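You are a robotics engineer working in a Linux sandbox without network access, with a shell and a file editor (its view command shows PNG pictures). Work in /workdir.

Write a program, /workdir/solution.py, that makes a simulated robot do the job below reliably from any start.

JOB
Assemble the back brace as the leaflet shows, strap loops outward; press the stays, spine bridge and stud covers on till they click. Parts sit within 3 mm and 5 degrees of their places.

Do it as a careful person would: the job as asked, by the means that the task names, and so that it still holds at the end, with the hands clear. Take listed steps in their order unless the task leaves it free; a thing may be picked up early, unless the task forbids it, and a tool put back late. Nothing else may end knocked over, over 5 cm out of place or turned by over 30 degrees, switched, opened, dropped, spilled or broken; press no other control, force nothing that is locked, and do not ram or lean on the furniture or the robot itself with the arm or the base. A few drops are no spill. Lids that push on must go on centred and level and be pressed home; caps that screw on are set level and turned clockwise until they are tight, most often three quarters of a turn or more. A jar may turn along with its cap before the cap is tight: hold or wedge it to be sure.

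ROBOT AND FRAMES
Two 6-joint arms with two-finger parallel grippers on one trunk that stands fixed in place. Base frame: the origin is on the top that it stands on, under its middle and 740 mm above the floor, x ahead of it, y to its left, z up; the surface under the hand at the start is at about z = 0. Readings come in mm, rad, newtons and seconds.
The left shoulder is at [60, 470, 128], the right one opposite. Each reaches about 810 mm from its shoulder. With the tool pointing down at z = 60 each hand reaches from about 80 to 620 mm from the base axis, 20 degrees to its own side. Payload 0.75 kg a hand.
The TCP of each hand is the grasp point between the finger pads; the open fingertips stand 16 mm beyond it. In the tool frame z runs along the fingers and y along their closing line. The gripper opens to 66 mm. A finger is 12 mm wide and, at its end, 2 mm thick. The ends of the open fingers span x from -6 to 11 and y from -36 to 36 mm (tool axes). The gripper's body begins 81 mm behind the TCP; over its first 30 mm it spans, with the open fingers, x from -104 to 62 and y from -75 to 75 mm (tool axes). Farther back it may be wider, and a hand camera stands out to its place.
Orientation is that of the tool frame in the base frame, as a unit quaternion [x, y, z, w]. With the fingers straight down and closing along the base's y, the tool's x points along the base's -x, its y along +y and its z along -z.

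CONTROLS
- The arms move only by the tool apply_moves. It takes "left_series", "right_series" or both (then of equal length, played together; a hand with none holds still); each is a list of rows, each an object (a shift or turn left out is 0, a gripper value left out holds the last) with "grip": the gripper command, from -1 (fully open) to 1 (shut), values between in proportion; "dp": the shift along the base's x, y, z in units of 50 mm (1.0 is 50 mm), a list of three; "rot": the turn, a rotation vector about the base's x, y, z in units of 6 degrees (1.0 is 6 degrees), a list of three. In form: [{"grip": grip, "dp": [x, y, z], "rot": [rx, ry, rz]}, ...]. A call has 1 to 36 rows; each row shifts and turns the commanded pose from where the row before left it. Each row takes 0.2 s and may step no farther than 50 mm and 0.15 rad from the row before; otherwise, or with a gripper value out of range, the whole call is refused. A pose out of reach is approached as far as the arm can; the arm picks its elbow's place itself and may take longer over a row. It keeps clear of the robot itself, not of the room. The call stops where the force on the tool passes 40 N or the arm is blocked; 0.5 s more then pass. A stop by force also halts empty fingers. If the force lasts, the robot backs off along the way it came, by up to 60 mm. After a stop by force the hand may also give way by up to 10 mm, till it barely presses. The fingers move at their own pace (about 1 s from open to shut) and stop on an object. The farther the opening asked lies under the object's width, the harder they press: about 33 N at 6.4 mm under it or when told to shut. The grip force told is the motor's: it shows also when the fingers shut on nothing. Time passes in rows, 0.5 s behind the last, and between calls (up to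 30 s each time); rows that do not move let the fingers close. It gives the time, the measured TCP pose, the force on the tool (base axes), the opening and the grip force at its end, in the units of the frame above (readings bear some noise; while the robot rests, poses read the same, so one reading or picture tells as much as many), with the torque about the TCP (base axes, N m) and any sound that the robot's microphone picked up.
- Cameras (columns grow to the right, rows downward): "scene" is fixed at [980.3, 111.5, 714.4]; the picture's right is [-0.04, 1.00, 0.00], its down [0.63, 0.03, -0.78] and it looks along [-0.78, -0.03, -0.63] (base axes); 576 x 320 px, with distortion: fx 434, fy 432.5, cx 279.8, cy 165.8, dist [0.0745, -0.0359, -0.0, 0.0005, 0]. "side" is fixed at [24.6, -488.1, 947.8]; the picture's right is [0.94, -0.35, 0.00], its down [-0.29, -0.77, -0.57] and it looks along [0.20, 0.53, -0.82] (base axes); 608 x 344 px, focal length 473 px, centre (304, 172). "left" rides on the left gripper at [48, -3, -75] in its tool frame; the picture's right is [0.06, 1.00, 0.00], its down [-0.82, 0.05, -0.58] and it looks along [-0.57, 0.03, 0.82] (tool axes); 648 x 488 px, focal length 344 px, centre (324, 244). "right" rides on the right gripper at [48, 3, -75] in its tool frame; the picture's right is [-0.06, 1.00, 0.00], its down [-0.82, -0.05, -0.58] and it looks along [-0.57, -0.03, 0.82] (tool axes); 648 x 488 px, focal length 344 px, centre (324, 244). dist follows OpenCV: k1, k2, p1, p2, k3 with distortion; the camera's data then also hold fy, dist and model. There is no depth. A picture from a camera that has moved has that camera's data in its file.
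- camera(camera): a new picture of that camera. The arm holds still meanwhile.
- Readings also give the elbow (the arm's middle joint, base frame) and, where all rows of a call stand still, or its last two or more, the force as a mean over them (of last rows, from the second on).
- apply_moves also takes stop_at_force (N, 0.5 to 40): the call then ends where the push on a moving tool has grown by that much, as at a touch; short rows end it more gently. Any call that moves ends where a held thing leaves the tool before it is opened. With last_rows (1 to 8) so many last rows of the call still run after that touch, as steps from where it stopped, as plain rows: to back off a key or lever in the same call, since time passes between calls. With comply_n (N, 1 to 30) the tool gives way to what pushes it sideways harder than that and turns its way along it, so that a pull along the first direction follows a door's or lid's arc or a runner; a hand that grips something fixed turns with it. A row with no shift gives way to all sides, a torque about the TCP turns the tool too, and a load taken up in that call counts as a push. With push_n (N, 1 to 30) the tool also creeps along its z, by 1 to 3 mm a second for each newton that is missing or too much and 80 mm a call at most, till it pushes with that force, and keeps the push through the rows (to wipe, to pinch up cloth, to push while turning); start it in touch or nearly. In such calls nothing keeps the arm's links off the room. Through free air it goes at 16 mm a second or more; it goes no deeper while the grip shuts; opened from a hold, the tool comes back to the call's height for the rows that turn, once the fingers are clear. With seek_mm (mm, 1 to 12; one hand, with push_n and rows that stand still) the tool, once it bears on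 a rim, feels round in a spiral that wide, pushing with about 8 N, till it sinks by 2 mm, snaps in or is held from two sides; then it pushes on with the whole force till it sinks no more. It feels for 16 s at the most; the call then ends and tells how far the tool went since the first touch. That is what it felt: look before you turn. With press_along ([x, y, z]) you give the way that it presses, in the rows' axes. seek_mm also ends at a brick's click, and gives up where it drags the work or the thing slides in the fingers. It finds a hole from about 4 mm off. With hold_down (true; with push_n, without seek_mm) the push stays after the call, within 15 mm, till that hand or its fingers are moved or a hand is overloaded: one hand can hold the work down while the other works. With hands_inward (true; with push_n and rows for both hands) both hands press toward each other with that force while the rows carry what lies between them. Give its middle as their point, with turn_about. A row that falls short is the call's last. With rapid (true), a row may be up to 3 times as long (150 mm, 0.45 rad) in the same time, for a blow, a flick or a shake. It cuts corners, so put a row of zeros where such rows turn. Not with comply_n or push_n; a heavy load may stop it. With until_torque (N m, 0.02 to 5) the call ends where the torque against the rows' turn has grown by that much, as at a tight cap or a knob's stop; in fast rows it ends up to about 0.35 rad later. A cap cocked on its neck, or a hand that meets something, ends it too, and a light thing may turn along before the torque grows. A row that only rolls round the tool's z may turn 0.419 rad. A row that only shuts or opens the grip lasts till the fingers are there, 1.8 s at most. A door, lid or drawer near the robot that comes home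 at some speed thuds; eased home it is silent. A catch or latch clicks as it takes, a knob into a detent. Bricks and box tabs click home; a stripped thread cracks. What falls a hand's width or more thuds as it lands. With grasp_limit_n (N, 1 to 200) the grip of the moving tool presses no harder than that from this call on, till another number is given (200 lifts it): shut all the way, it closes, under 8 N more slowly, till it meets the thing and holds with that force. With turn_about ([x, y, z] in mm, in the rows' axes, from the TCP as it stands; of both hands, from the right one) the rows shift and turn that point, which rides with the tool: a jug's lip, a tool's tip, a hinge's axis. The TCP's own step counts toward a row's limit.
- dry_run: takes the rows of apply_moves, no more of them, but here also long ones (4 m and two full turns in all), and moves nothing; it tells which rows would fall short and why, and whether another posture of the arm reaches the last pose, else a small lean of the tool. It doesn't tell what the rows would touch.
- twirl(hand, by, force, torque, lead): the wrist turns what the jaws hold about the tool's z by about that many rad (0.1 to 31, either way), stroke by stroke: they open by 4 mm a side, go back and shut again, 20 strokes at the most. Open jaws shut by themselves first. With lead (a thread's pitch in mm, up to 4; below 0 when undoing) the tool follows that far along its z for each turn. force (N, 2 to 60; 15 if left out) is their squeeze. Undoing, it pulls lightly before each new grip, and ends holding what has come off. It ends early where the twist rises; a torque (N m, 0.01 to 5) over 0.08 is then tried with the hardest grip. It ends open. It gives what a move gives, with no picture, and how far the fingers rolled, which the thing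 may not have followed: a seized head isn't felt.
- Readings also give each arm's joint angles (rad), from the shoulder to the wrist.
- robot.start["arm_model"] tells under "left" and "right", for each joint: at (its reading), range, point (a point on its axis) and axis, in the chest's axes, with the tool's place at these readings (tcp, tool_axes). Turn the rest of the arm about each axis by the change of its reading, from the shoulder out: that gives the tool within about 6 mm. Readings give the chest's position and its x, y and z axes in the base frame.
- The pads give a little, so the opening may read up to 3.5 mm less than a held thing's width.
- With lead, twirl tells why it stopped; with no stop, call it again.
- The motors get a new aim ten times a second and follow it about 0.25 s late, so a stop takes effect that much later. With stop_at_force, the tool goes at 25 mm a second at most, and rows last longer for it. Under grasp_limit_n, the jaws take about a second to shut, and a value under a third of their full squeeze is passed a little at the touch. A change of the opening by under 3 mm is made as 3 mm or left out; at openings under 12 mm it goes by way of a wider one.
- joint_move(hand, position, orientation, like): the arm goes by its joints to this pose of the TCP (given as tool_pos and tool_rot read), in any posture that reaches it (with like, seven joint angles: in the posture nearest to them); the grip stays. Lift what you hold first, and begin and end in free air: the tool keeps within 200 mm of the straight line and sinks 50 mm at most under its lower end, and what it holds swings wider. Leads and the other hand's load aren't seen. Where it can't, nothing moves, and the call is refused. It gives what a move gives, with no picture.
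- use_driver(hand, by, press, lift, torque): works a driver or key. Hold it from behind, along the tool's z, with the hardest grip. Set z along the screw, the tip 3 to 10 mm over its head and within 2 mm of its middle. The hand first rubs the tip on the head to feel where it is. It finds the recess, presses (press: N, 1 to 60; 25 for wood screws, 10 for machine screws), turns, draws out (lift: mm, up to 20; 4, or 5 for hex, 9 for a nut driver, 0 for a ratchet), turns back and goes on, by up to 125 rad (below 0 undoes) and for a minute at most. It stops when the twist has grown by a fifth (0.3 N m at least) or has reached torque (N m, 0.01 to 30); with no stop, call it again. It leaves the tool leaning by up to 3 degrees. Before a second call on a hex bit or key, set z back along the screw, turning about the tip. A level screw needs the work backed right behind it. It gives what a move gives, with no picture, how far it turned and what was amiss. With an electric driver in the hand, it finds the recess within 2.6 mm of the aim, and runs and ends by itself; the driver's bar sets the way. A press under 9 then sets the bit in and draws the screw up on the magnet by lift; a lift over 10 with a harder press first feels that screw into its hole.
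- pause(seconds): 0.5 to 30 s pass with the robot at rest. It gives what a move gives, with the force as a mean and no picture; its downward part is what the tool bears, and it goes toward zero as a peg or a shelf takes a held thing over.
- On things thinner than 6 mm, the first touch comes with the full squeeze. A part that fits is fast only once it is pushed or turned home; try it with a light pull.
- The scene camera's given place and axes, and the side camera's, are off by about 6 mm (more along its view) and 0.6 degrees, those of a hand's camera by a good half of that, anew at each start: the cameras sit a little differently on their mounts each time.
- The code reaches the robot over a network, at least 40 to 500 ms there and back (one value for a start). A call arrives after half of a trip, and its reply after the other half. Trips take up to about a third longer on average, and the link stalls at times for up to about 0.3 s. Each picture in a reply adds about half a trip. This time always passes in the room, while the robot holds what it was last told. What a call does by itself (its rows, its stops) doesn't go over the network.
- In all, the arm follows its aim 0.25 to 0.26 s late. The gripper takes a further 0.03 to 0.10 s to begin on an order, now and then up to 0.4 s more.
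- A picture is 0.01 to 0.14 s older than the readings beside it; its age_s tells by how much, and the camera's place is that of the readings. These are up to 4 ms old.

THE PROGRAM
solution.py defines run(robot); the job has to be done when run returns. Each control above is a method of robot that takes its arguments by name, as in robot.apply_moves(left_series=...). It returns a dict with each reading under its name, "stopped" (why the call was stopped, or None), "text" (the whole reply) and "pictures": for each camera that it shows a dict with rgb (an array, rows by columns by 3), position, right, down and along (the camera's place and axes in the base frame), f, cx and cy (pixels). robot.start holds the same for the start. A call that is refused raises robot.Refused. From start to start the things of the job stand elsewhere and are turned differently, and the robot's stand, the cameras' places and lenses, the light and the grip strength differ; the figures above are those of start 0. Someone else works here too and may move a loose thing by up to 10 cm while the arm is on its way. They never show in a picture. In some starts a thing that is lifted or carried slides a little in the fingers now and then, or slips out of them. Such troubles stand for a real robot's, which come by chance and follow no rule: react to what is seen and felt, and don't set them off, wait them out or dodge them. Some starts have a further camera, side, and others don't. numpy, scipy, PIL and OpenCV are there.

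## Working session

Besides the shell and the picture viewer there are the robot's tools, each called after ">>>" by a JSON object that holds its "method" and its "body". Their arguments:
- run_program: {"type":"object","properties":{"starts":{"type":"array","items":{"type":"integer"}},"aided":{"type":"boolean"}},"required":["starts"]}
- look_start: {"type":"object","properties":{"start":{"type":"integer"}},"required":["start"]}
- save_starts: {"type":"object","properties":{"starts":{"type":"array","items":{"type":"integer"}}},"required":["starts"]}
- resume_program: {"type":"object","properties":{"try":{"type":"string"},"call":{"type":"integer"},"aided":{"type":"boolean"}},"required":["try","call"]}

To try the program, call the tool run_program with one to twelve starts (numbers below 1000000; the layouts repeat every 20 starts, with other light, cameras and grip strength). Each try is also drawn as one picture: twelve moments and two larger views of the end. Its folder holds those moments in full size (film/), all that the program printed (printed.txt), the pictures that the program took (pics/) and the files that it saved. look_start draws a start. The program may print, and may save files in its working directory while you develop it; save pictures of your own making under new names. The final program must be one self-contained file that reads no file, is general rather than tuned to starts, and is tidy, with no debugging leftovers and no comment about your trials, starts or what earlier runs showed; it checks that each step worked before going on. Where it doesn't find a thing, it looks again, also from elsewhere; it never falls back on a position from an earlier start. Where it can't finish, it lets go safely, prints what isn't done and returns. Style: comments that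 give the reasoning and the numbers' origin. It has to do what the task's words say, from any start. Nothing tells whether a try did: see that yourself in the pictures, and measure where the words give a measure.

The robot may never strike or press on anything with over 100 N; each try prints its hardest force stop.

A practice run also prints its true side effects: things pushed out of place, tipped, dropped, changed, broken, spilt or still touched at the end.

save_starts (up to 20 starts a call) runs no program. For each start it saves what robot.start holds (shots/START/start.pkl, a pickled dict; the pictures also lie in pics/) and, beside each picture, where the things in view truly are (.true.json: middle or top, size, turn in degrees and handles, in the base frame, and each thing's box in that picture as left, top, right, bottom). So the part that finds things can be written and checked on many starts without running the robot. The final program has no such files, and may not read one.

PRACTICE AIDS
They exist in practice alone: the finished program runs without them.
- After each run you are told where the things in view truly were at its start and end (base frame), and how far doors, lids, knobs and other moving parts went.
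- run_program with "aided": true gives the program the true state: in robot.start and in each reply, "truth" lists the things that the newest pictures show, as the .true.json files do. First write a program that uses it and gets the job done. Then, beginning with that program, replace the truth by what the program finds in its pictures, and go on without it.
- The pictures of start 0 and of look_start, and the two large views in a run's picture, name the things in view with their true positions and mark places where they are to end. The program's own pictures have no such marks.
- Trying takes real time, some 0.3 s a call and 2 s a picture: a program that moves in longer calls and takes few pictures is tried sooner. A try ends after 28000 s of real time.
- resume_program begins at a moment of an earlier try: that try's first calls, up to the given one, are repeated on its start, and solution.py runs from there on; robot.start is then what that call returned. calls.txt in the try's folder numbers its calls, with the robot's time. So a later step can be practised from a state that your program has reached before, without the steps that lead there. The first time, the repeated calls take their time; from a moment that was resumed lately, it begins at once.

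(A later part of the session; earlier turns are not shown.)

```bash
cd /workdir; cat src/j_job.py
```

```text
# ----------------------------------------------------------------------------------------------
# The job.
# ----------------------------------------------------------------------------------------------

ORIGIN = np.eye(4)
HOVER = 70.0  # fingertips' height for a close look; the studs reach 39 mm
# Where to aim on the next try if a part has come down on top of its guide.  The guides take in
# misses of about 1.3 mm, and the arm's scatter alone makes a second try at the middle worthwhile.
RETRIES = [(0, 0), (0, 0), (1.2, 0), (-1.2, 0), (0, 1.2), (0, -1.2), (0, 0)]


class Job:
    def __init__(self, robot):
        self.robot = robot
        self.arms = [Arm(robot, hand) for hand in ("left", "right")]
        self.random = np.random.default_rng(1)
        self.ground = stamped(np.zeros(MAP_CELLS, np.float32), [(JIG, ORIGIN), (PANEL, ORIGIN)])
        self.tall = np.zeros(MAP_CELLS, np.float32)
        self.panel = ORIGIN  # it has up to a millimetre of play in its jig
        self.loose, self.fitted = [], {}  # fitted: the part for each finished step's number
        self.busy = None  # the arm that is not parked

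    # What is where.

    def parts(self, but=None):
        return [part for part in self.loose + list(self.fitted.values()) if part is not but]

    def bodies(self, but=None):
        return [(PANEL, self.panel)] + [part.body for part in self.parts(but)]

    def room(self, but=None):
        return Room(stamped(np.maximum(self.ground, self.tall), [part.body for part in self.parts(but)]))

    def look(self, arm):
        view = arm.look()
        self.debug_view(view)  #DEBUG
        return view

    # Getting about.

    def park(self, arm):
        arm.follow([arm.solve(arm.base @ pose((230, arm.side * 400, 260), leaning(-arm.side * 20 * DEG)))], opening=FULL_OPENING)

    def use(self, arm):
        """Only one hand is over the work at a time."""
        if self.busy not in (None, arm):
            self.withdraw(self.busy)
            self.park(self.busy)
        self.busy = arm

    def overhead(self, arm, T, height):
        """T with the fingertips at least that high, drawn toward the shoulder if the reach demands it."""
        T = raised(T, max(height - apply(T, TIP)[2], 0))
        inward = unit((apply(arm.stand(), arm.chain.shoulder) - T[:3, 3]) * [1, 1, 0])
        while arm.stretch(T) > WRIST_REACH + 4:
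            T = pose(T[:3, 3] + 2 * inward, T[:3, :3])
        return T

    def off_mast(self, arm, T):
        """T, moved ahead till the hand can turn all round without meeting the mast."""
        x, y, _ = apply(inv(arm.stand()), T[:3, 3])
        return pose(X * max(np.sqrt(max(190 ** 2 - y ** 2, 0)) - x, 0)) @ T

    def rise(self, arm, height):
        """The first 20 mm are straight up, out of whatever is round the fingers."""
        now = arm.tool()
        if apply(now, TIP)[2] < height - 3:
            first = arm.straight(self.overhead(arm, now, min(height, apply(now, TIP)[2] + 20)), pitch=7)
            arm.follow(first + [arm.solve(self.overhead(arm, now, height), first[-1])], rest=0, shift=20.0)

    def withdraw(self, arm):
        """Up and away from the mast: from there the hand can go anywhere."""
        self.rise(arm, 150)
        clear = self.overhead(arm, self.off_mast(arm, arm.tool()), 150)
        if np.linalg.norm(gap(clear, arm.tool())[:2]) > 5:
            arm.slide(clear, rest=0)

    def travel(self, arm, goal, load=np.zeros((0, 3)), opening=None):
        """Takes the hand to the goal on the lowest level on which the way is free, so that a part
        that slips out has not far to fall.  The load is points of that part, in the tool frame."""
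        self.use(arm)
        room, now = self.room(), arm.tool()
        points = np.vstack([hand_at(max(arm.opening, opening or 0)), load])
        last = arm.solve(goal, arm.solve(raised(goal, -RUN_IN)) if arm.solve(goal) is None else None)
        for height, detour in itertools.product((55, 80, 125, 180), (False, True)):
            up, over = (self.overhead(arm, T, height) for T in (now, goal))
            path = [arm.solve(up, arm.joints), arm.solve(over, last)]
            if detour:
                path[1:1] = [arm.solve(self.overhead(arm, self.off_mast(arm, T), height), near) for T, near in zip((up, over), path)]
            stations = np.vstack([np.linspace(a, b, int(np.abs(b - a).max() / 0.02) + 2) for a, b in zip(path, path[1:])])
            ends = min(room.margin(apply(T, points), above=10) for T in (up, over))
            if ends and all(room.margin(apply(arm.tool(joints), points), above=10) >= ends for joints in stations):
                break
        self.debug_say(arm, f"travel {height} {detour}") if height > 55 or detour else None  #DEBUG
        self.rise(arm, height)
        lower = gap(over, goal)[2] > 2
        arm.follow(path[1:], opening=opening, rest=1 if lower else 2)
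        if lower:
            arm.slide(goal, rest=2)

    # Calibrating and surveying.

    def sight_panel(self, view):
        fit, camera = view.arm.sight(view, [(PANEL, ORIGIN)])
        if fit.seen > 50 and fit.support > 0.7:
            view.arm.learn(view, fit, camera)

    def telling_view(self, arm, like):
        """Of 60 poses from which the camera sees the panel, the one that tells most about the arm."""
        options = []
        for _ in range(5000):
            yaw, pitch, roll, x, y, distance = self.random.uniform((-170, -20, -25, -50, -20, 160), (60, 35, 25, 30, 80, 260))
            axes = leaning(arm.side * yaw * DEG, pitch * DEG) @ rot(X * roll * DEG)
            # The middle of the strip that the fingers leave free lies 14 degrees off the tool's axis.
            eye = np.array([x, arm.side * y, PANEL_TOP]) - axes @ unit([-0.25, 0, 1]) * distance
            tool = pose(eye - axes @ arm.finger_mount[:3, 3], axes)
            joints = arm.solve(tool) if tool[2, 3] > 95 and -190 < tool[0, 3] < 20 else None
            if joints is not None:
                camera, rates = arm.camera(joints)
                pixels = Edges(like, [(PANEL, ORIGIN)], camera=camera).rates(like, camera[:3, 3], camera)
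                information = pixels.T @ pixels
                information = np.linalg.solve(np.eye(6) + information @ arm.UNEXPLAINED, information)
                gain = np.linalg.slogdet(np.eye(6) + information @ rates @ arm.covariance @ rates.T)[1]
                options.append((gain * (len(pixels) > 150), joints))
            if len(options) == 60:
                break
        return max(options, key=lambda option: option[0])[1]

    def calibrate(self, arm):
        """Finds the panel, and learns the arm's errors from six more views of it."""
        self.use(arm)
        for x, y, yaw in ((340, 100, 55), (300, 170, 90), (340, 170, 20), (240, 100, 40), (320, 300, 90)):
            arm.follow([arm.solve(pose((x, arm.side * y, 215), leaning(-arm.side * yaw * DEG, 5 * DEG)))], rest=2)
            view = self.look(arm)
            found = find_panel(view)
            if found:
                break
        else:
            raise Trouble("the panel is not to be seen")
        panel = view.camera @ inv(found[1])
        arm.base = inv(level(*panel[:2, 3], 0, yaw_of(panel)))
        arm.learn(view, *found)
        for _ in range(6):
            arm.follow([self.telling_view(arm, view)], rest=2)
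            view = self.look(arm)
            self.sight_panel(view)

    def sweep(self, arm, variation=np.zeros(2)):
        """Five views that cover the arm's half of the table; each shows a strip 145 mm wide."""
        self.use(arm)
        self.withdraw(arm)
        views = []
        for y, z, pitch in ((110, 205, 8), (190, 235, 0), (300, 235, 0), (410, 235, 0), (520, 235, 0)):
            spot = np.array([295, y, z]) + np.r_[variation, 0]
            tool = arm.base @ pose(spot * [1, arm.side, 1], leaning(-arm.side * 90 * DEG, pitch * DEG))
            arm.follow([arm.solve(tool)], opening=FULL_OPENING, rest=2)
            views.append(self.look(arm))
            self.debug_mark(survey=True)  #DEBUG
        return views

    def take_stock(self, views):
        """Finds everything afresh.  The part of the step in hand may already be on its guide."""
        shoulders = [arm.chain.shoulder for arm in self.arms]
        self.tall = tall_things(self.arms[0].stand(), shoulders, find_basket(views))
        self.loose = []
        undone = [step for number, step in enumerate(STEPS) if number not in self.fitted]
        kind, place = undone[0]
        fit = Fit(nearest(views, place[:3, 3]), [(kind.shape, ORIGIN)], place,
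                  doubt(place, (1, 1, kind.entry / 4, 2, 2, 1)), self.bodies())
        if fit.good and kind.misfit(fit.pose, place)[0] < 3:
            self.loose.append(Part(kind, fit.pose))
        blocked = (self.tall > 60) | (stamped(np.zeros_like(self.tall), [part.body for part in self.loose]) > 0)
        wanted = [kind for kind, _ in undone[len(self.loose):]]
        self.loose += find_parts(views, wanted, stamped(self.ground, self.bodies()[1:]), blocked, self.bodies())
        self.debug_stock()  #DEBUG

    def survey(self):
        """Looks the table over again, each time from somewhat different places."""
        variation = self.random.uniform((-40, 0), (30, 50))
        self.take_stock([view for arm in sorted(self.arms, key=lambda arm: arm is not self.busy) for view in self.sweep(arm, variation)])

    # Taking a part.

    def approach(self, arm, part, tool, opening, shift=2.0):
        """Hovers over a part and looks at it, since it may have been moved.  The tool's pose is given
        for where the part was last seen, and returned for where it is now."""
        hover = self.overhead(arm, tool, max(HOVER, apply(tool, TIP)[2] + RUN_IN))
        wide = self.room().margin(apply(hover, hand_at(FULL_OPENING)), above=10) == Room.MARGINS[-1]
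        self.travel(arm, hover, opening=FULL_OPENING if wide else opening)
        view, others = self.look(arm), self.bodies(part)
        fit = fit_lying([view], part.kind, *part.pose[:2, 3], yaw_of(part.pose), stamped(self.ground, others[1:]),
                        others, shift, shift * 0.75, part.pose)
        self.debug_fit("lying", part.pose, fit, view)  #DEBUG
        if not fit.good:
            raise Trouble(f"the {part.kind.name} is no longer where it was")
        tool, part.pose = fit.pose @ inv(part.pose) @ tool, fit.pose
        if arm.stretch(raised(tool, RUN_IN)) > WRIST_REACH + 6:
            raise Trouble(f"the {part.kind.name} has got out of reach")
        return tool

    def check_width(self, arm, grip, part):
        if not -4 < arm.opening - grip.width < 1:  # the pads give by up to 3.5 mm
            raise Trouble(f"the {part.kind.name} is not between the fingers")

    def pick(self, part, transfer):
        """Returns the part's pose in the tool frame."""
        arm, grip = transfer.arm, transfer.grip
        opening = grip.opening + (5 if transfer.margin == Room.MARGINS[-1] else 0)
        target = self.approach(arm, part, transfer.start @ grip.tool, opening)
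        miss = arm.settle(target, opening=opening)
        self.debug_say(arm, "down", miss)  #DEBUG
        if np.abs(miss).max() > 3:
            raise Trouble(f"the fingers met something on the way down to the {part.kind.name}")
        arm.jaws(0)
        self.debug_say(arm, "shut")  #DEBUG
        self.check_width(arm, grip, part)
        self.loose.remove(part)
        # Shutting brings the part into the middle between the pads, and square with them.
        off = gap(inv(arm.tool()) @ target @ inv(grip.tool), inv(grip.tool))
        return nudged(inv(grip.tool), off * [1, 0, 1, 0, 1, 0])

    def drag(self, part):
        """Draws a part into the open under the fingertips."""
        (arm, touch, alike), shift = plan_drag(self.arms, part, self.room(part))
        self.debug_say(arm, f"drag {touch.label} {shift}")  #DEBUG
        target = self.approach(arm, part, alike @ touch.tool, touch.opening)
        arm.jaws(touch.opening)
        arm.lower(raised(target, -1), touch.toe)
        start, joints = arm.tool(), arm.joints
        for share in np.arange(0, 1.7, 5 / np.linalg.norm(shift)):  # the soft arm trails the farther, the harder it drags
            joints = arm.solve(pose(shift * share) @ start, joints)
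            arm.push(joints, 8)
            went = gap(arm.tool(), start)[:3] * [1, 1, 0]
            self.debug_say(arm, "dragged", went)  #DEBUG
            if went @ shift > shift @ shift:
                break
        arm.relax()
        part.pose = pose(went) @ part.pose
        self.approach(arm, part, pose(went) @ target, touch.opening, shift=6.0)

    # Putting it on.

    def see_held(self, view, part, held):
        """The part's pose in the tool frame.  The pads fix it sideways; between them it may have slid."""
        tool = view.arm.tool(view.joints)
        lever = shifting(tool[:3, 3], (tool @ held)[:3, 3])
        firm, slid = (Fit([view], [(part.kind.shape, ORIGIN)], tool @ held, lever @ doubt(tool, sigmas, apply(tool, TIP)) @ lever.T)
                      for sigmas in ((1.0, 0.15, 0.6, 0.4, 1.0, 0.3), (4, 0.3, 3, 1, 6, 1)))
        fit = slid if slid.support + slid.weakest > firm.support + firm.weakest + 0.2 else firm
        self.debug_fit("held" if fit is firm else "SLID", tool @ held, fit, view)  #DEBUG
        return inv(tool) @ fit.pose

    def see_place(self, view, kind, place, held):
        """How what carries a place is shifted: the carrier under a pulley, else the panel."""
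        fit = Fit([view], [(PANEL, ORIGIN)], self.panel, doubt(self.panel, (0.8, 0.8, 0.2, 0.05, 0.05, 0.3)), self.bodies()[1:] + [held])
        self.debug_fit("panel", self.panel, fit, view, False)  #DEBUG
        if fit.seen > 30 and fit.support > 0.7:
            self.panel = level(*fit.pose[:2, 3], 0, yaw_of(fit.pose))
        if kind is not PULLEY:
            return self.panel
        number = next(n for n, (other, T) in enumerate(STEPS) if other is CARRIER and T[1, 3] == place[1, 3])
        carrier, seat = self.fitted[number], self.panel @ STEPS[number][1]
        fit = Fit([view], [(CARRIER.shape, ORIGIN)], seat, doubt(seat, (0.6, 0.6, 0.2, 0.2, 0.1, 0.5)), self.bodies(carrier) + [held])
        self.debug_fit("carrier", seat, fit, view, False)  #DEBUG
        carrier.pose = level(*fit.pose[:2, 3], seat[2, 3], yaw_of(fit.pose)) if fit.good else seat
        return carrier.pose @ inv(STEPS[number][1])

    def let_go(self, arm, grip):
        arm.relax()
        arm.jaws(grip.opening)
        self.rise(arm, HOVER)

    def put(self, part, transfer, held, final):
        """Lowers the part onto its guide, or onto a free spot, and lets go of it there."""
        arm, grip, kind = transfer.arm, transfer.grip, part.kind
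        entry, end = kind.entry if final else 0, transfer.end
        load = apply(held, np.vstack(kind.shape.corners))
        self.travel(arm, raised(end @ inv(held), entry + RUN_IN), load)
        for retry in RETRIES if final else RETRIES[:2]:
            self.check_width(arm, grip, part)
            view = self.look(arm)
            held = self.see_held(view, part, held)
            if final:
                end = self.see_place(view, kind, transfer.end, (kind.shape, arm.tool() @ held)) @ transfer.end
            target = end @ pose((*retry, 0)) @ inv(held)
            if arm.stretch(raised(target, entry + RUN_IN)) > WRIST_REACH + 6 or tilt_of(held @ grip.tool) > 15 * DEG:
                break
            # The fingertips stop short of the ground if the part sits higher in them than planned.
            stop = max(grip.drop + (apply(grip.tool, grip.toe) - apply(inv(held), grip.toe))[2], 0) if grip.drop else 0
            height = arm.lower(target, held[:3, 3], entry, stop)
            self.debug_say(arm, f"lowered {height:.1f}")  #DEBUG
            if height < max(entry / 2, stop + 2):
                self.let_go(arm, grip)
                part.pose = end
                self.loose.append(part)
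                return
            arm.slide(raised(target, entry + RUN_IN), rest=2, shift=12.0)
        back = transfer.start @ grip.tool
        self.travel(arm, raised(back, RUN_IN), load)
        arm.lower(back)
        self.let_go(arm, grip)
        raise Trouble(f"the {kind.name} would not go on and was put back")

    def check_seated(self, arm, part, place):
        """Looks whether the part sits at its place; one that has yet to click stands a little proud."""
        arm.jaws(FULL_OPENING)
        view, seat = self.look(arm), self.panel @ place
        fit = Fit([view], [(part.kind.shape, ORIGIN)], part.pose, doubt(part.pose, (1, 1, 1.5, 1, 1, 0.7)), self.bodies(part))
        self.debug_fit("seated", part.pose, fit, view)  #DEBUG
        if not fit.good or not self.seated(Part(part.kind, fit.pose), place):
            raise Trouble(f"the {part.kind.name} does not sit at its place")

    def seated(self, part, place):
        beside, above = part.kind.misfit(part.pose, self.panel @ place)
        return beside < 2.5 and above < (5 if part.kind.clicks else 3)

    def press_home(self, part):
        """Presses on the part's top, harder each time, till it clicks.  The robot stops at 40 N."""
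        found = plan_touch(sorted(self.arms, key=lambda arm: arm is not self.busy), part, self.room())
        if not found:
            raise Trouble(f"the fingers cannot get on top of the {part.kind.name}")
        arm, touch, alike = found
        target = raised(alike @ touch.tool, -1)
        self.travel(arm, raised(target, RUN_IN + 6), opening=touch.opening)
        arm.jaws(touch.opening)
        clicks = arm.clicks
        height = arm.lower(target, touch.toe, 3, -3)
        self.debug_say(arm, f"touch {touch.label} {height:.1f}")  #DEBUG
        joints = arm.joints
        for force in (12, 18, 24, 29, 33, 36, 39):
            if arm.clicks > clicks:
                break
            arm.push(joints, force)
        self.debug_say(arm, f"pushed {force}", arm.miss(target, touch.toe))  #DEBUG
        arm.relax()
        self.rise(arm, HOVER)
        if arm.clicks == clicks:
            raise Trouble(f"the {part.kind.name} did not click")

    def fit_part(self, number, tries):
        kind, place = STEPS[number]
        # Parts from the left go to the places on the left, which come first.
        part = max((part for part in self.loose if part.kind is kind), default=None,
                   key=lambda part: (self.seated(part, place), part.pose[1, 3]))
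        if part is None:
            raise Trouble(f"no {kind.name} is to be seen")
        grips = grips_for(kind)
        for grip in grips:  # what went wrong once is tried in another way
            grip.cost += self.random.uniform(0, 2 * tries)
        for _ in range(4):
            if self.seated(part, place):
                break
            transfer, final = plan(self.arms, part, place, self.room(part), grips)
            self.debug_plan(number, part, transfer, final)  #DEBUG
            if transfer is None:
                self.drag(part)
                continue
            self.put(part, transfer, self.pick(part, transfer), final)
            if final:
                self.check_seated(transfer.arm, part, place)
        else:
            raise Trouble(f"the {kind.name} could not be brought to its place")
        if kind.clicks:
            self.press_home(part)
        self.loose.remove(part)
        self.fitted[number] = part

    def begin(self):
        for arm in self.arms:
            self.park(arm)
        views = []
        for arm in self.arms:
            self.calibrate(arm)
            for view in self.sweep(arm):
                self.sight_panel(view)
                views.append(view)
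        for view in views:
            view.camera = view.arm.camera(view.joints)[0]
        self.take_stock(views)

    def step(self, number):
        for tries in range(5):
            try:
                if tries:
                    self.recover()
                return self.fit_part(number, tries)
            except Trouble as trouble:
                print(f"Step {number + 1}: {trouble}.")
        raise Trouble(f"step {number + 1} failed five times")

    def recover(self):
        arm = self.busy
        arm.relax()
        arm.jaws(min(arm.opening + RELEASE, FULL_OPENING))
        self.survey()
```

```bash
cd /workdir; cat dev/harness.py dev/core.py dev/rec.py dev/exp.py dev/ed.py dev/truth.py dev/tfind.py dev/close.py dev/tplan.py mont.py; ls runs/023_start3 | head -50
```

```text
from exp import *
import exp,os,time
LOG=open('log.txt','w',buffering=1) if '/runs/' in os.getcwd() else sys.stdout
import builtins,core
def print(*a): builtins.print(*a,file=LOG)
def both(*a): print(*a); builtins.print(*a)
core.print=both
Job.debug_plan=lambda self,n,p,t,final: print(n,p.kind.name,p.pose[:3,3].round(),t and (t.arm.hand,t.grip.label,round(float(t.cost),1),final))
def dv(self,view):
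    KEPT.append(keep(view)); KEPT[-1]['call']=self.robot.n; KEPT[-1]['bodies']=[(p.kind.name,p.pose) for p in self.parts()]; KEPT[-1]['view']=view
def dfit(self,what,T,fit,view,picture=True):
    d=inv(T)@fit.pose
    print('  ',what,f'#{len(KEPT)-1}',fit.count,round(fit.support,2),round(fit.weakest,2),pose6(d).round(1),'z %.1f'%fit.pose[2,3])
    KEPT[-1].setdefault('fits',[]).append((what,fit.pose,T))
    if picture: cv2.imwrite(f'fit_{len(KEPT)-1:03d}_{what}.jpg',draw(view,[fit],1.5))
Job.debug_view=dv; Job.debug_fit=dfit
Job.debug_mark=lambda self,**k: KEPT[-1].update(k)
TR=[]
Arm.debug_trace=lambda self,m: TR.append(m.round(1).tolist())
def dsay(self,a,t,miss=None):
    print('  ',t,f'@{self.robot.n}','z %.1f'%tip(a)[2],'F',a.force.round(0),'w',a.opening,'' if miss is None else miss.round(1),a.reply['stopped'] or '',a.reply.get('heard') or '',str(TR).replace(' ','') if TR else ''); TR.clear()
Job.debug_say=dsay
Job.debug_stock=lambda self: print('   stock',len(self.loose),'of',19-len(self.fitted),[(p.kind.name[-5:],*p.pose[:3,3].round().astype(int).tolist(),round(tilt_of(p.pose)/DEG)) for p in self.loose if p.kind in(PULLEY,CAP,COVER) or self.fitted])
import core
NAMES={k:v for k,v in vars(core).items() if isinstance(v,(Kind,Shape))}
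Rec.shapes={id(v):(v,k) for k,v in NAMES.items()}
def save(job):
    for j in KEPT:
        if 'view' in j: j['camera']=j.pop('view').camera
        j['rgb']=cv2.imencode('.png',j['rgb'])[1]
    pickle.dump(dict(views=KEPT,stands=[a.stand() for a in job.arms]),open('views.pkl','wb'))
def ck(job,name):
    checkpoint(job.robot,name,job)
def load_ck(robot,run,name):
    import glob
    return restore(robot,glob.glob(f'/workdir/runs/{run}/ck_*_{name}.pkl')[0],NAMES)
def drive(robot,resume=None,until=19):
    t=time.process_time(); job=load_ck(Rec(robot),resume[0],f's{resume[1]}') if resume else Job(Rec(robot))
    try:
        if not resume: job.begin()
        for n in range(resume[1] if resume else 0,until): ck(job,f's{n}'); job.step(n)
        job.withdraw(job.busy); job.park(job.busy)
    finally:
        save(job); both('done',len(job.fitted),'cpu',round(time.process_time()-t))
import json
import glob,os
for _f in [os.path.basename(p)[:-3] for p in sorted(glob.glob('/workdir/src/*.py'))]: exec(compile(open(f'/workdir/src/{_f}.py').read(),f'/workdir/src/{_f}.py','exec'))
def loadview(path):
    j=json.load(open(path[:-4]+'.json')); j['rgb']=cv2.imread(path)[:,:,::-1].copy()
    U,_,V=np.linalg.svd(np.array([j['right'],j['down'],j['along']]).T)
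    v=View(j,pose(j['position'],U@V)); v.path=path; return v
def draw(view,fits,s=2):
    im=cv2.resize(view.rgb[:,:,::-1],None,fx=s,fy=s,interpolation=cv2.INTER_CUBIC)
    im[~cv2.resize(view.free.astype(np.uint8),None,fx=s,fy=s,interpolation=cv2.INTER_NEAREST).astype(bool),0]+=40
    for f in fits:
        if not f.count: continue
        k=0
        for v,e in f.sets:
            if v is view:
                for p,m in zip(e.pixel,f.miss[k:k+len(e)]):
                    cv2.circle(im,tuple(int(round(a)) for a in((p+0.5)*s-0.5)*16),16,(0,255,0) if abs(m)<0.6 else (255,255,0) if abs(m)<1.2 else (0,0,255),-1,cv2.LINE_AA,4)
            k+=len(e)
    return im
def nominal_mount(h):
    s=1 if h=='left' else -1
    return pose((47.9,-3*s,-74.5),rot(Z*-s*3.45*DEG)@rot(Y*-35*DEG)@np.array([[0,-1,0],[1,0,0],[0,0,1.]]))
def fit_mount(views,h,opening=66.):
    M=nominal_mount(h); vs=[]
    import copy
    for v in views: u=copy.copy(v); u.camera=np.eye(4); vs.append(u)
    # tool pose in the camera frame
    T=inv(M); A=np.eye(6); t=T[:3,3]; A[:3,3:]=-np.array([[0,-t[2],t[1]],[t[2],0,-t[0]],[-t[1],t[0],0]])
    f=Fit(vs,[(finger_shape(opening),np.eye(4))],T,A@spread(2.2,2.2,4.5,.35,.35,.35)@A.T)
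    return inv(f.pose),f
import pickle
def loadviews(d):
    D=pickle.load(open(f'/workdir/runs/{d}/views.pkl','rb')); out=[]
    for j in D['views']:
        if j['rgb'].ndim<3: j['rgb']=cv2.imdecode(j['rgb'],1)
        v=View(j,j['camera']); v.free=np.unpackbits(j['free']).reshape(v.free.shape).astype(bool); v.hand=j['hand']; v.joints=j['joints']; v.opening=j['opening']; out.append(v)
    return out,D
def topdown(views,z,x0=-380,x1=200,y0=-620,y1=620,s=1.0):
    """rows: x from far to near; columns: y from left to right (robot's view)"""
    xs=np.arange(x1,x0,-s); ys=np.arange(y1,y0,-s)
    P=np.stack([*np.meshgrid(xs,ys,indexing='ij'),np.full((len(xs),len(ys)),float(z))],-1)
    best=np.zeros(P.shape[:2]); im=np.zeros(P.shape,np.uint8)
    for v in views:
        px=v.project(P); d=P-v.camera[:3,3]; r=np.linalg.norm(d,axis=-1)
        w=v.shows(px)*(d@v.camera[:3,2]>20)*(-d[...,2]/r)**3
        c=cv2.remap(v.rgb,px.astype(np.float32),None,cv2.INTER_LINEAR)
        m=w>best; im[m]=c[m]; best[m]=w[m]
    return im[:,:,::-1].copy()
def grid(im,x0,x1,y0,y1,s,step=20):
    for x in range(int(np.ceil(x0/step)*step),int(x1),step):
        r=int(round((x1-x)/s)); im[r,::4]=(255,0,0); cv2.putText(im,str(x),(1,r-2),0,.35,(200,0,0))
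    for y in range(int(np.ceil(y0/step)*step)+step,int(y1),step):
        c=int(round((y1-y)/s)); im[::4,c]=(255,0,0); cv2.putText(im,str(y),(c+1,10),0,.35,(200,0,0))
    return im
import pickle, numpy as np
from scipy.spatial.transform import Rotation as Rot
class Rec:
    """records every call (without pixels) to log.pkl"""
    def __init__(s,robot):
        s._r=robot; s.start=robot.start; s.Refused=robot.Refused; s._f=open('log.pkl','wb'); s.n=0
        s._put('start',{},robot.start)
    def _put(s,name,kw,r):
        r=dict(r); r['pictures']={c:{k:v for k,v in p.items() if k!='rgb'} for c,p in r.get('pictures',{}).items()}
        pickle.dump((name,kw,r),s._f); s._f.flush()
    def __getattr__(s,name):
        f=getattr(s._r,name)
        def call(**kw):
            s.n+=1
            r=f(**kw); s._put(name,kw,r); return r
        return call
def load(d):
    out=[]; f=open(d+'/log.pkl','rb')
    while True:
        try: out.append(pickle.load(f))
        except (EOFError,pickle.UnpicklingError): return out
DOWN=np.array([[-1.,0,0],[0,1,0],[0,0,-1]])
def ori(yaw=0,pitch=0,roll=0):
    return Rot.from_euler('ZYX',[yaw,-pitch,roll],degrees=True).as_matrix()@DOWN
class Simple:
    def __init__(s,robot):
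        s.robot=Rec(robot); s.r=robot.start
        s.cmd={h:s.pose(h) for h in('left','right')}; s.yaw={'left':[0,0,0],'right':[0,0,0]}
    def pose(s,h): return np.array(s.r[h+'_tool_pos']),Rot.from_quat(s.r[h+'_tool_rot']).as_matrix()
    def go(s,h,p,ypr=None,grip=None,step=30,**kw):
        p0,R0=s.cmd[h]; y0=np.array(s.yaw[h],float); y1=y0 if ypr is None else np.array(ypr,float)
        d=np.array(p)-p0
        n=int(max(1,np.ceil(np.linalg.norm(d)/step),np.ceil(np.linalg.norm(y1-y0)/7)))
        rows=[]
        for i in range(n):
            R=ori(*(y0+(y1-y0)*(i+1)/n)); w=Rot.from_matrix(R@R0.T).as_rotvec(); R0=R
            rows.append({'dp':list(d/n/50),'rot':list(w/np.radians(6))})
            if grip is not None: rows[-1]['grip']=grip
        s.r=s.robot.apply_moves(**{h+'_series':rows},**kw); s.cmd[h]=(np.array(p,float),R0); s.yaw[h]=y1
        if s.r['stopped']: print('STOP',s.r['stopped'])
        return s.r
    def grip(s,h,g):
        s.r=s.robot.apply_moves(**{h+'_series':[{'grip':g}]}); return s.r
    def pic(s,h): return s.robot.camera(camera=h)['pictures'][h]
class _P(pickle.Pickler):
    def persistent_id(s,o):
        if isinstance(o,Rec): return 'robot'
        if o is Rec.shapes.get(id(o),(None,))[0] and o is not None: return Rec.shapes[id(o)][1]
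Rec.shapes={}
def checkpoint(robot,name,state):
    import gzip
    with gzip.open(f'ck_{robot.n:04d}_{name}.pkl','wb',1) as f: _P(f).dump(state)
def restore(robot,path,names={}):
    class U(pickle.Unpickler):
        def persistent_load(s,p): return robot if p=='robot' else names[p]
    robot.n=int(path.split('ck_')[1][:4])
    import gzip
    return U(gzip.open(path,'rb')).load()
from core import *
from rec import Rec,checkpoint,restore
import models
np.set_printoptions(precision=2,suppress=True,linewidth=200)
KEPT=[]
def keep(v): return dict(rgb=v.rgb,hand=v.arm.hand,joints=v.joints,opening=v.opening,f=v.f,cx=v.centre[0]+.5,cy=v.centre[1]+.5,camera=v.arm.camera(v.joints)[0],free=np.packbits(v.free),tool=v.arm.tool(v.joints))
def look(a,**extra):
    v=a.look(); KEPT.append(dict(keep(v),**extra)); pickle.dump(dict(views=KEPT),open('views.pkl','wb')); return v
def go(a,T,**k):
    q=a.solve(T)
    if q is None: print('unreachable',a.hand,T[:3,3],a.stretch(T)); q=a.solve(T,a.joints)
    return a.follow([q],**k)
def park(a): go(a,a.base@pose((230,a.side*400,260),leaning(-a.side*20*DEG)))
def grip_pose(x,height,yaw,pitch):
    R=leaning(yaw,pitch); return pose(np.array([x,0,height+4.9*abs(np.sin(pitch))])-R@TIP,R)
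def tip(a): return apply(a.tool(),TIP)
def say(a,t): print(t,tip(a),'F',a.force.round(1),'w',a.opening,a.reply[a.hand+'_grip_force'],a.reply['stopped'] or '',[ (k,v) for k,v in a.reply.items() if 'sound' in k or 'hear' in k])
def jaws(a,w,**k): 
    a.asked_opening=w; a.note(a.robot.apply_moves(**{a.hand+'_series':[{'grip':1-2*w/66}]},**k))
def pose6(T): return np.r_[T[:3,3],rotvec(T[:3,:3])/DEG]
def sub(path,a,b,n=1):
    path='/workdir/src/'+path+'.py' if '/' not in path else path
    s=open(path).read(); assert a in s,(path,a); open(path,'w').write(s.replace(a,b) if n==0 else s.replace(a,b,n))
def between(path,a,b,new):
    path='/workdir/src/'+path+'.py' if '/' not in path else path
    s=open(path).read(); i=s.index(a); j=s.index(b,i) if b else len(s); open(path,'w').write(s[:i]+new+s[j:])
import json,glob
import numpy as np
def truth(n):
    T={}
    for f in glob.glob(f'/workdir/shots/{n%20}/pics/*.true.json'):
        for t in json.load(open(f))['things']: T[(t['name'],tuple(t['centre']))]=t
    py=max(k[1][1] for k in T if k[0]=='pulley carrier')-167
    for t in T.values(): t['w']=np.array(t['centre'])-[380,py,0]
    return py,list(T.values())
if __name__=='__main__':
  for n in range(20):
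    py,T=truth(n)
    print(n,py,[(t['name'][-5:],*t['w'].astype(int).tolist(),int(t['yaw']),t['tilt']) for t in T if t['tilt'] or t['name'] in('pulley cover','pulley carrier') and t['w'][1]<0 and not (t['w'][0]==25 and t['w'][2]==24)])
import sys,time; sys.path.insert(0,'/workdir/dev')
from exp import *
import truth,io,contextlib
for d in sys.argv[1:]:
    vs,D=loadviews(d); vs=[v for v,j in zip(vs,D['views']) if j.get('survey')] or vs[8:12]+vs[20:24]; t=time.time()
    basket=find_basket(vs); print(d,'basket',None if basket is None else basket[:,1].max())
    tall=tall_things(D['stands'][0],[(60,470,0),(60,-470,0)],basket)
    ground=stamped(np.zeros(MAP_CELLS,np.float32),[(JIG,np.eye(4)),(PANEL,np.eye(4))])
    buf=io.StringIO()
    with contextlib.redirect_stdout(buf if len(sys.argv)>2 else sys.stdout): parts=find_parts(vs,[k for k,_ in STEPS],ground,tall>60,[(PANEL,np.eye(4))])
    print(len(parts),'parts',len(buf.getvalue().splitlines()),'tries',round(time.time()-t,1),'s')
    py,T=truth.truth(int(d.split('start')[1])); err=[]
    for t in T:
        c=[apply(p.pose,[0,8 if p.kind is CARRIER else 0,7 if p.kind is CARRIER else p.kind.size[2]/2]) for p in parts]; i=np.argmin([np.linalg.norm(x-t['w']) for x in c]); e=c[i]-t['w']; err.append(e)
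        if np.abs(e).max()>1.5 or parts[i].kind.name[-4:]!=t['name'][-4:] or abs(tilt_of(parts[i].pose)/DEG-t['tilt'])>3: print('  BAD',t['name'],t['w'],t['tilt'],parts[i].kind.name,e,round(tilt_of(parts[i].pose)/DEG))
    print('  mean',np.mean(err,0),'sd',np.std(err,0))
import sys; sys.path.insert(0,'/workdir/dev')
from exp import *
def crop(v,P,half,size,gamma=1):
    """virtual camera turned toward P, upright"""
    e=v.camera[:3,3]; z=unit(P-e); x=unit(np.cross(z,Z)); y=np.cross(z,x); u=np.linspace(-half,half,size)
    Q=P+u[None,:,None]*x+u[:,None,None]*y
    im=cv2.remap(v.rgb[:,:,::-1].copy(),v.project(Q).astype(np.float32),None,cv2.INTER_CUBIC)
    im=(255*(im/255)**gamma).astype(np.uint8)
    def proj(W):
        d=np.asarray(W,float)-e; t=np.linalg.norm(P-e)/(d@z); return (np.stack([d@x*t,d@y*t],-1)+half)/(2*half)*(size-1)
    return im,proj
def line(im,proj,W,closed=True,c=(0,0,255)):
    cv2.polylines(im,[np.rint(proj(W)*16).astype(np.int32)],closed,c,1,cv2.LINE_AA,4)
def sheet(ims,cols,path='/tmp/m.png'):
    ims=ims+[np.zeros_like(ims[0])]*(-len(ims)%cols); cv2.imwrite(path,np.vstack([np.hstack(ims[i:i+cols]) for i in range(0,len(ims),cols)]))
import sys,time; sys.path.insert(0,'/workdir/dev')
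from exp import *
import truth
class Fake:
    def __init__(s,st): s.start=st
    def joint_move(s,**k): return s.start
    def camera(s,camera): return s.start
KN={'long stay':LONG_STAY,'short stay':SHORT_STAY,'pulley carrier':CARRIER,'lace pulley':PULLEY,'pulley cover':COVER,'stud cover':CAP}
ground=stamped(np.zeros(MAP_CELLS,np.float32),[(JIG,np.eye(4)),(PANEL,np.eye(4))])
for n in map(int,sys.argv[1:]):
    st=pickle.load(open(f'/workdir/shots/{n}/start.pkl','rb')); py,T=truth.truth(n)
    arms=[Arm(Fake(st),h) for h in('left','right')]
    for a in arms: a.base=inv(level(380,py,0))
    parts=[Part(BRIDGE,level(-155,0,17,np.pi/2))]
    for t in T:
        k=KN[t['name']]; yaw=(t['yaw']-90)*DEG; w=t['w']-(rot(Z*yaw)@[0,8,0] if k is CARRIER else 0)
        P=resting(k,w[0],w[1],yaw,ground)
        if t['tilt']>20: P=pose(w-rot(-Y*t['tilt']*DEG)@[0,0,4],rot(-Y*t['tilt']*DEG))
        elif abs(tilt_of(P)/DEG-t['tilt'])>1.5: print('tilt?',t['name'],tilt_of(P)/DEG,t['tilt'])
        parts.append(Part(k,P))
    tall=np.maximum(ground,tall_things(arms[0].base,[(60,470,0),(60,-470,0)],rectangle(-175,170,-700,-405)))
    loose=list(parts); out=[]; t0=time.time()
    for k,place in STEPS:
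        c=sorted([p for p in loose if p.kind is k],key=lambda p:-p.pose[1,3])
        if not c: continue
        part=c[0]; loose.remove(part); s=k.name.split()[-1][:3]+':'
        for leg in range(3):
            room=Room(stamped(tall,[p.body for p in parts if p is not part]))
            tr,final=plan(arms,part,place,room)
            if tr is None: s+='NONE%s'%part.pose[:2,3].round(); part.pose=place; break
            s+=tr.arm.hand[0]+'(%d,%g,%d)%.0f'%(tr.grip.label[0],tr.grip.label[1],tr.grip.label[3],tr.cost); part.pose=tr.end
            if final: break
            s+='>%d,%d>'%tuple(tr.end[:2,3])
        out.append(s)
    print(n,py,round(time.time()-t0),' '.join(out))
import sys, cv2, numpy as np
# usage: mont.py out cols scale rot files...
out,cols,scale,rot=sys.argv[1],int(sys.argv[2]),float(sys.argv[3]),int(sys.argv[4])
ims=[]
for f in sys.argv[5:]:
    im=cv2.imread(f)
    if rot: im=im[::-1,::-1].copy()
    im=cv2.resize(im,None,fx=scale,fy=scale,interpolation=cv2.INTER_CUBIC if scale>1 else cv2.INTER_AREA)
    cv2.putText(im,f.split('/')[-1][:-4],(4,14),0,0.5,(0,255,255),1)
    ims.append(im)
H=max(i.shape[0] for i in ims);W=max(i.shape[1] for i in ims)
ims=[np.pad(i,((0,H-i.shape[0]),(0,W-i.shape[1]),(0,0))) for i in ims]
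while len(ims)%cols: ims.append(np.zeros_like(ims[0]))
cv2.imwrite(out,np.vstack([np.hstack(ims[r:r+cols]) for r in range(0,len(ims),cols)]))
calls.txt
ck_0055_s0.pkl
ck_0104_s1.pkl
ck_0151_s2.pkl
film
film.png
fit_024_lying.jpg
fit_025_held.jpg
fit_026_seated.jpg
fit_027_lying.jpg
fit_028_held.jpg
fit_029_seated.jpg
fit_030_lying.jpg
fit_031_SLID.jpg
fit_032_seated.jpg
fit_043_lying.jpg
fit_054_lying.jpg
fit_055_SLID.jpg
fit_056_SLID.jpg
fit_057_SLID.jpg
fit_068_lying.jpg
fit_069_held.jpg
fit_070_held.jpg
fit_071_held.jpg
fit_072_held.jpg
fit_073_held.jpg
fit_074_held.jpg
fit_075_held.jpg
fit_086_lying.jpg
fit_087_held.jpg
fit_088_SLID.jpg
fit_089_held.jpg
fit_090_SLID.jpg
fit_091_held.jpg
fit_092_SLID.jpg
fit_093_held.jpg
log.pkl
log.txt
pics
printed.txt
solution.py
views.pkl
```

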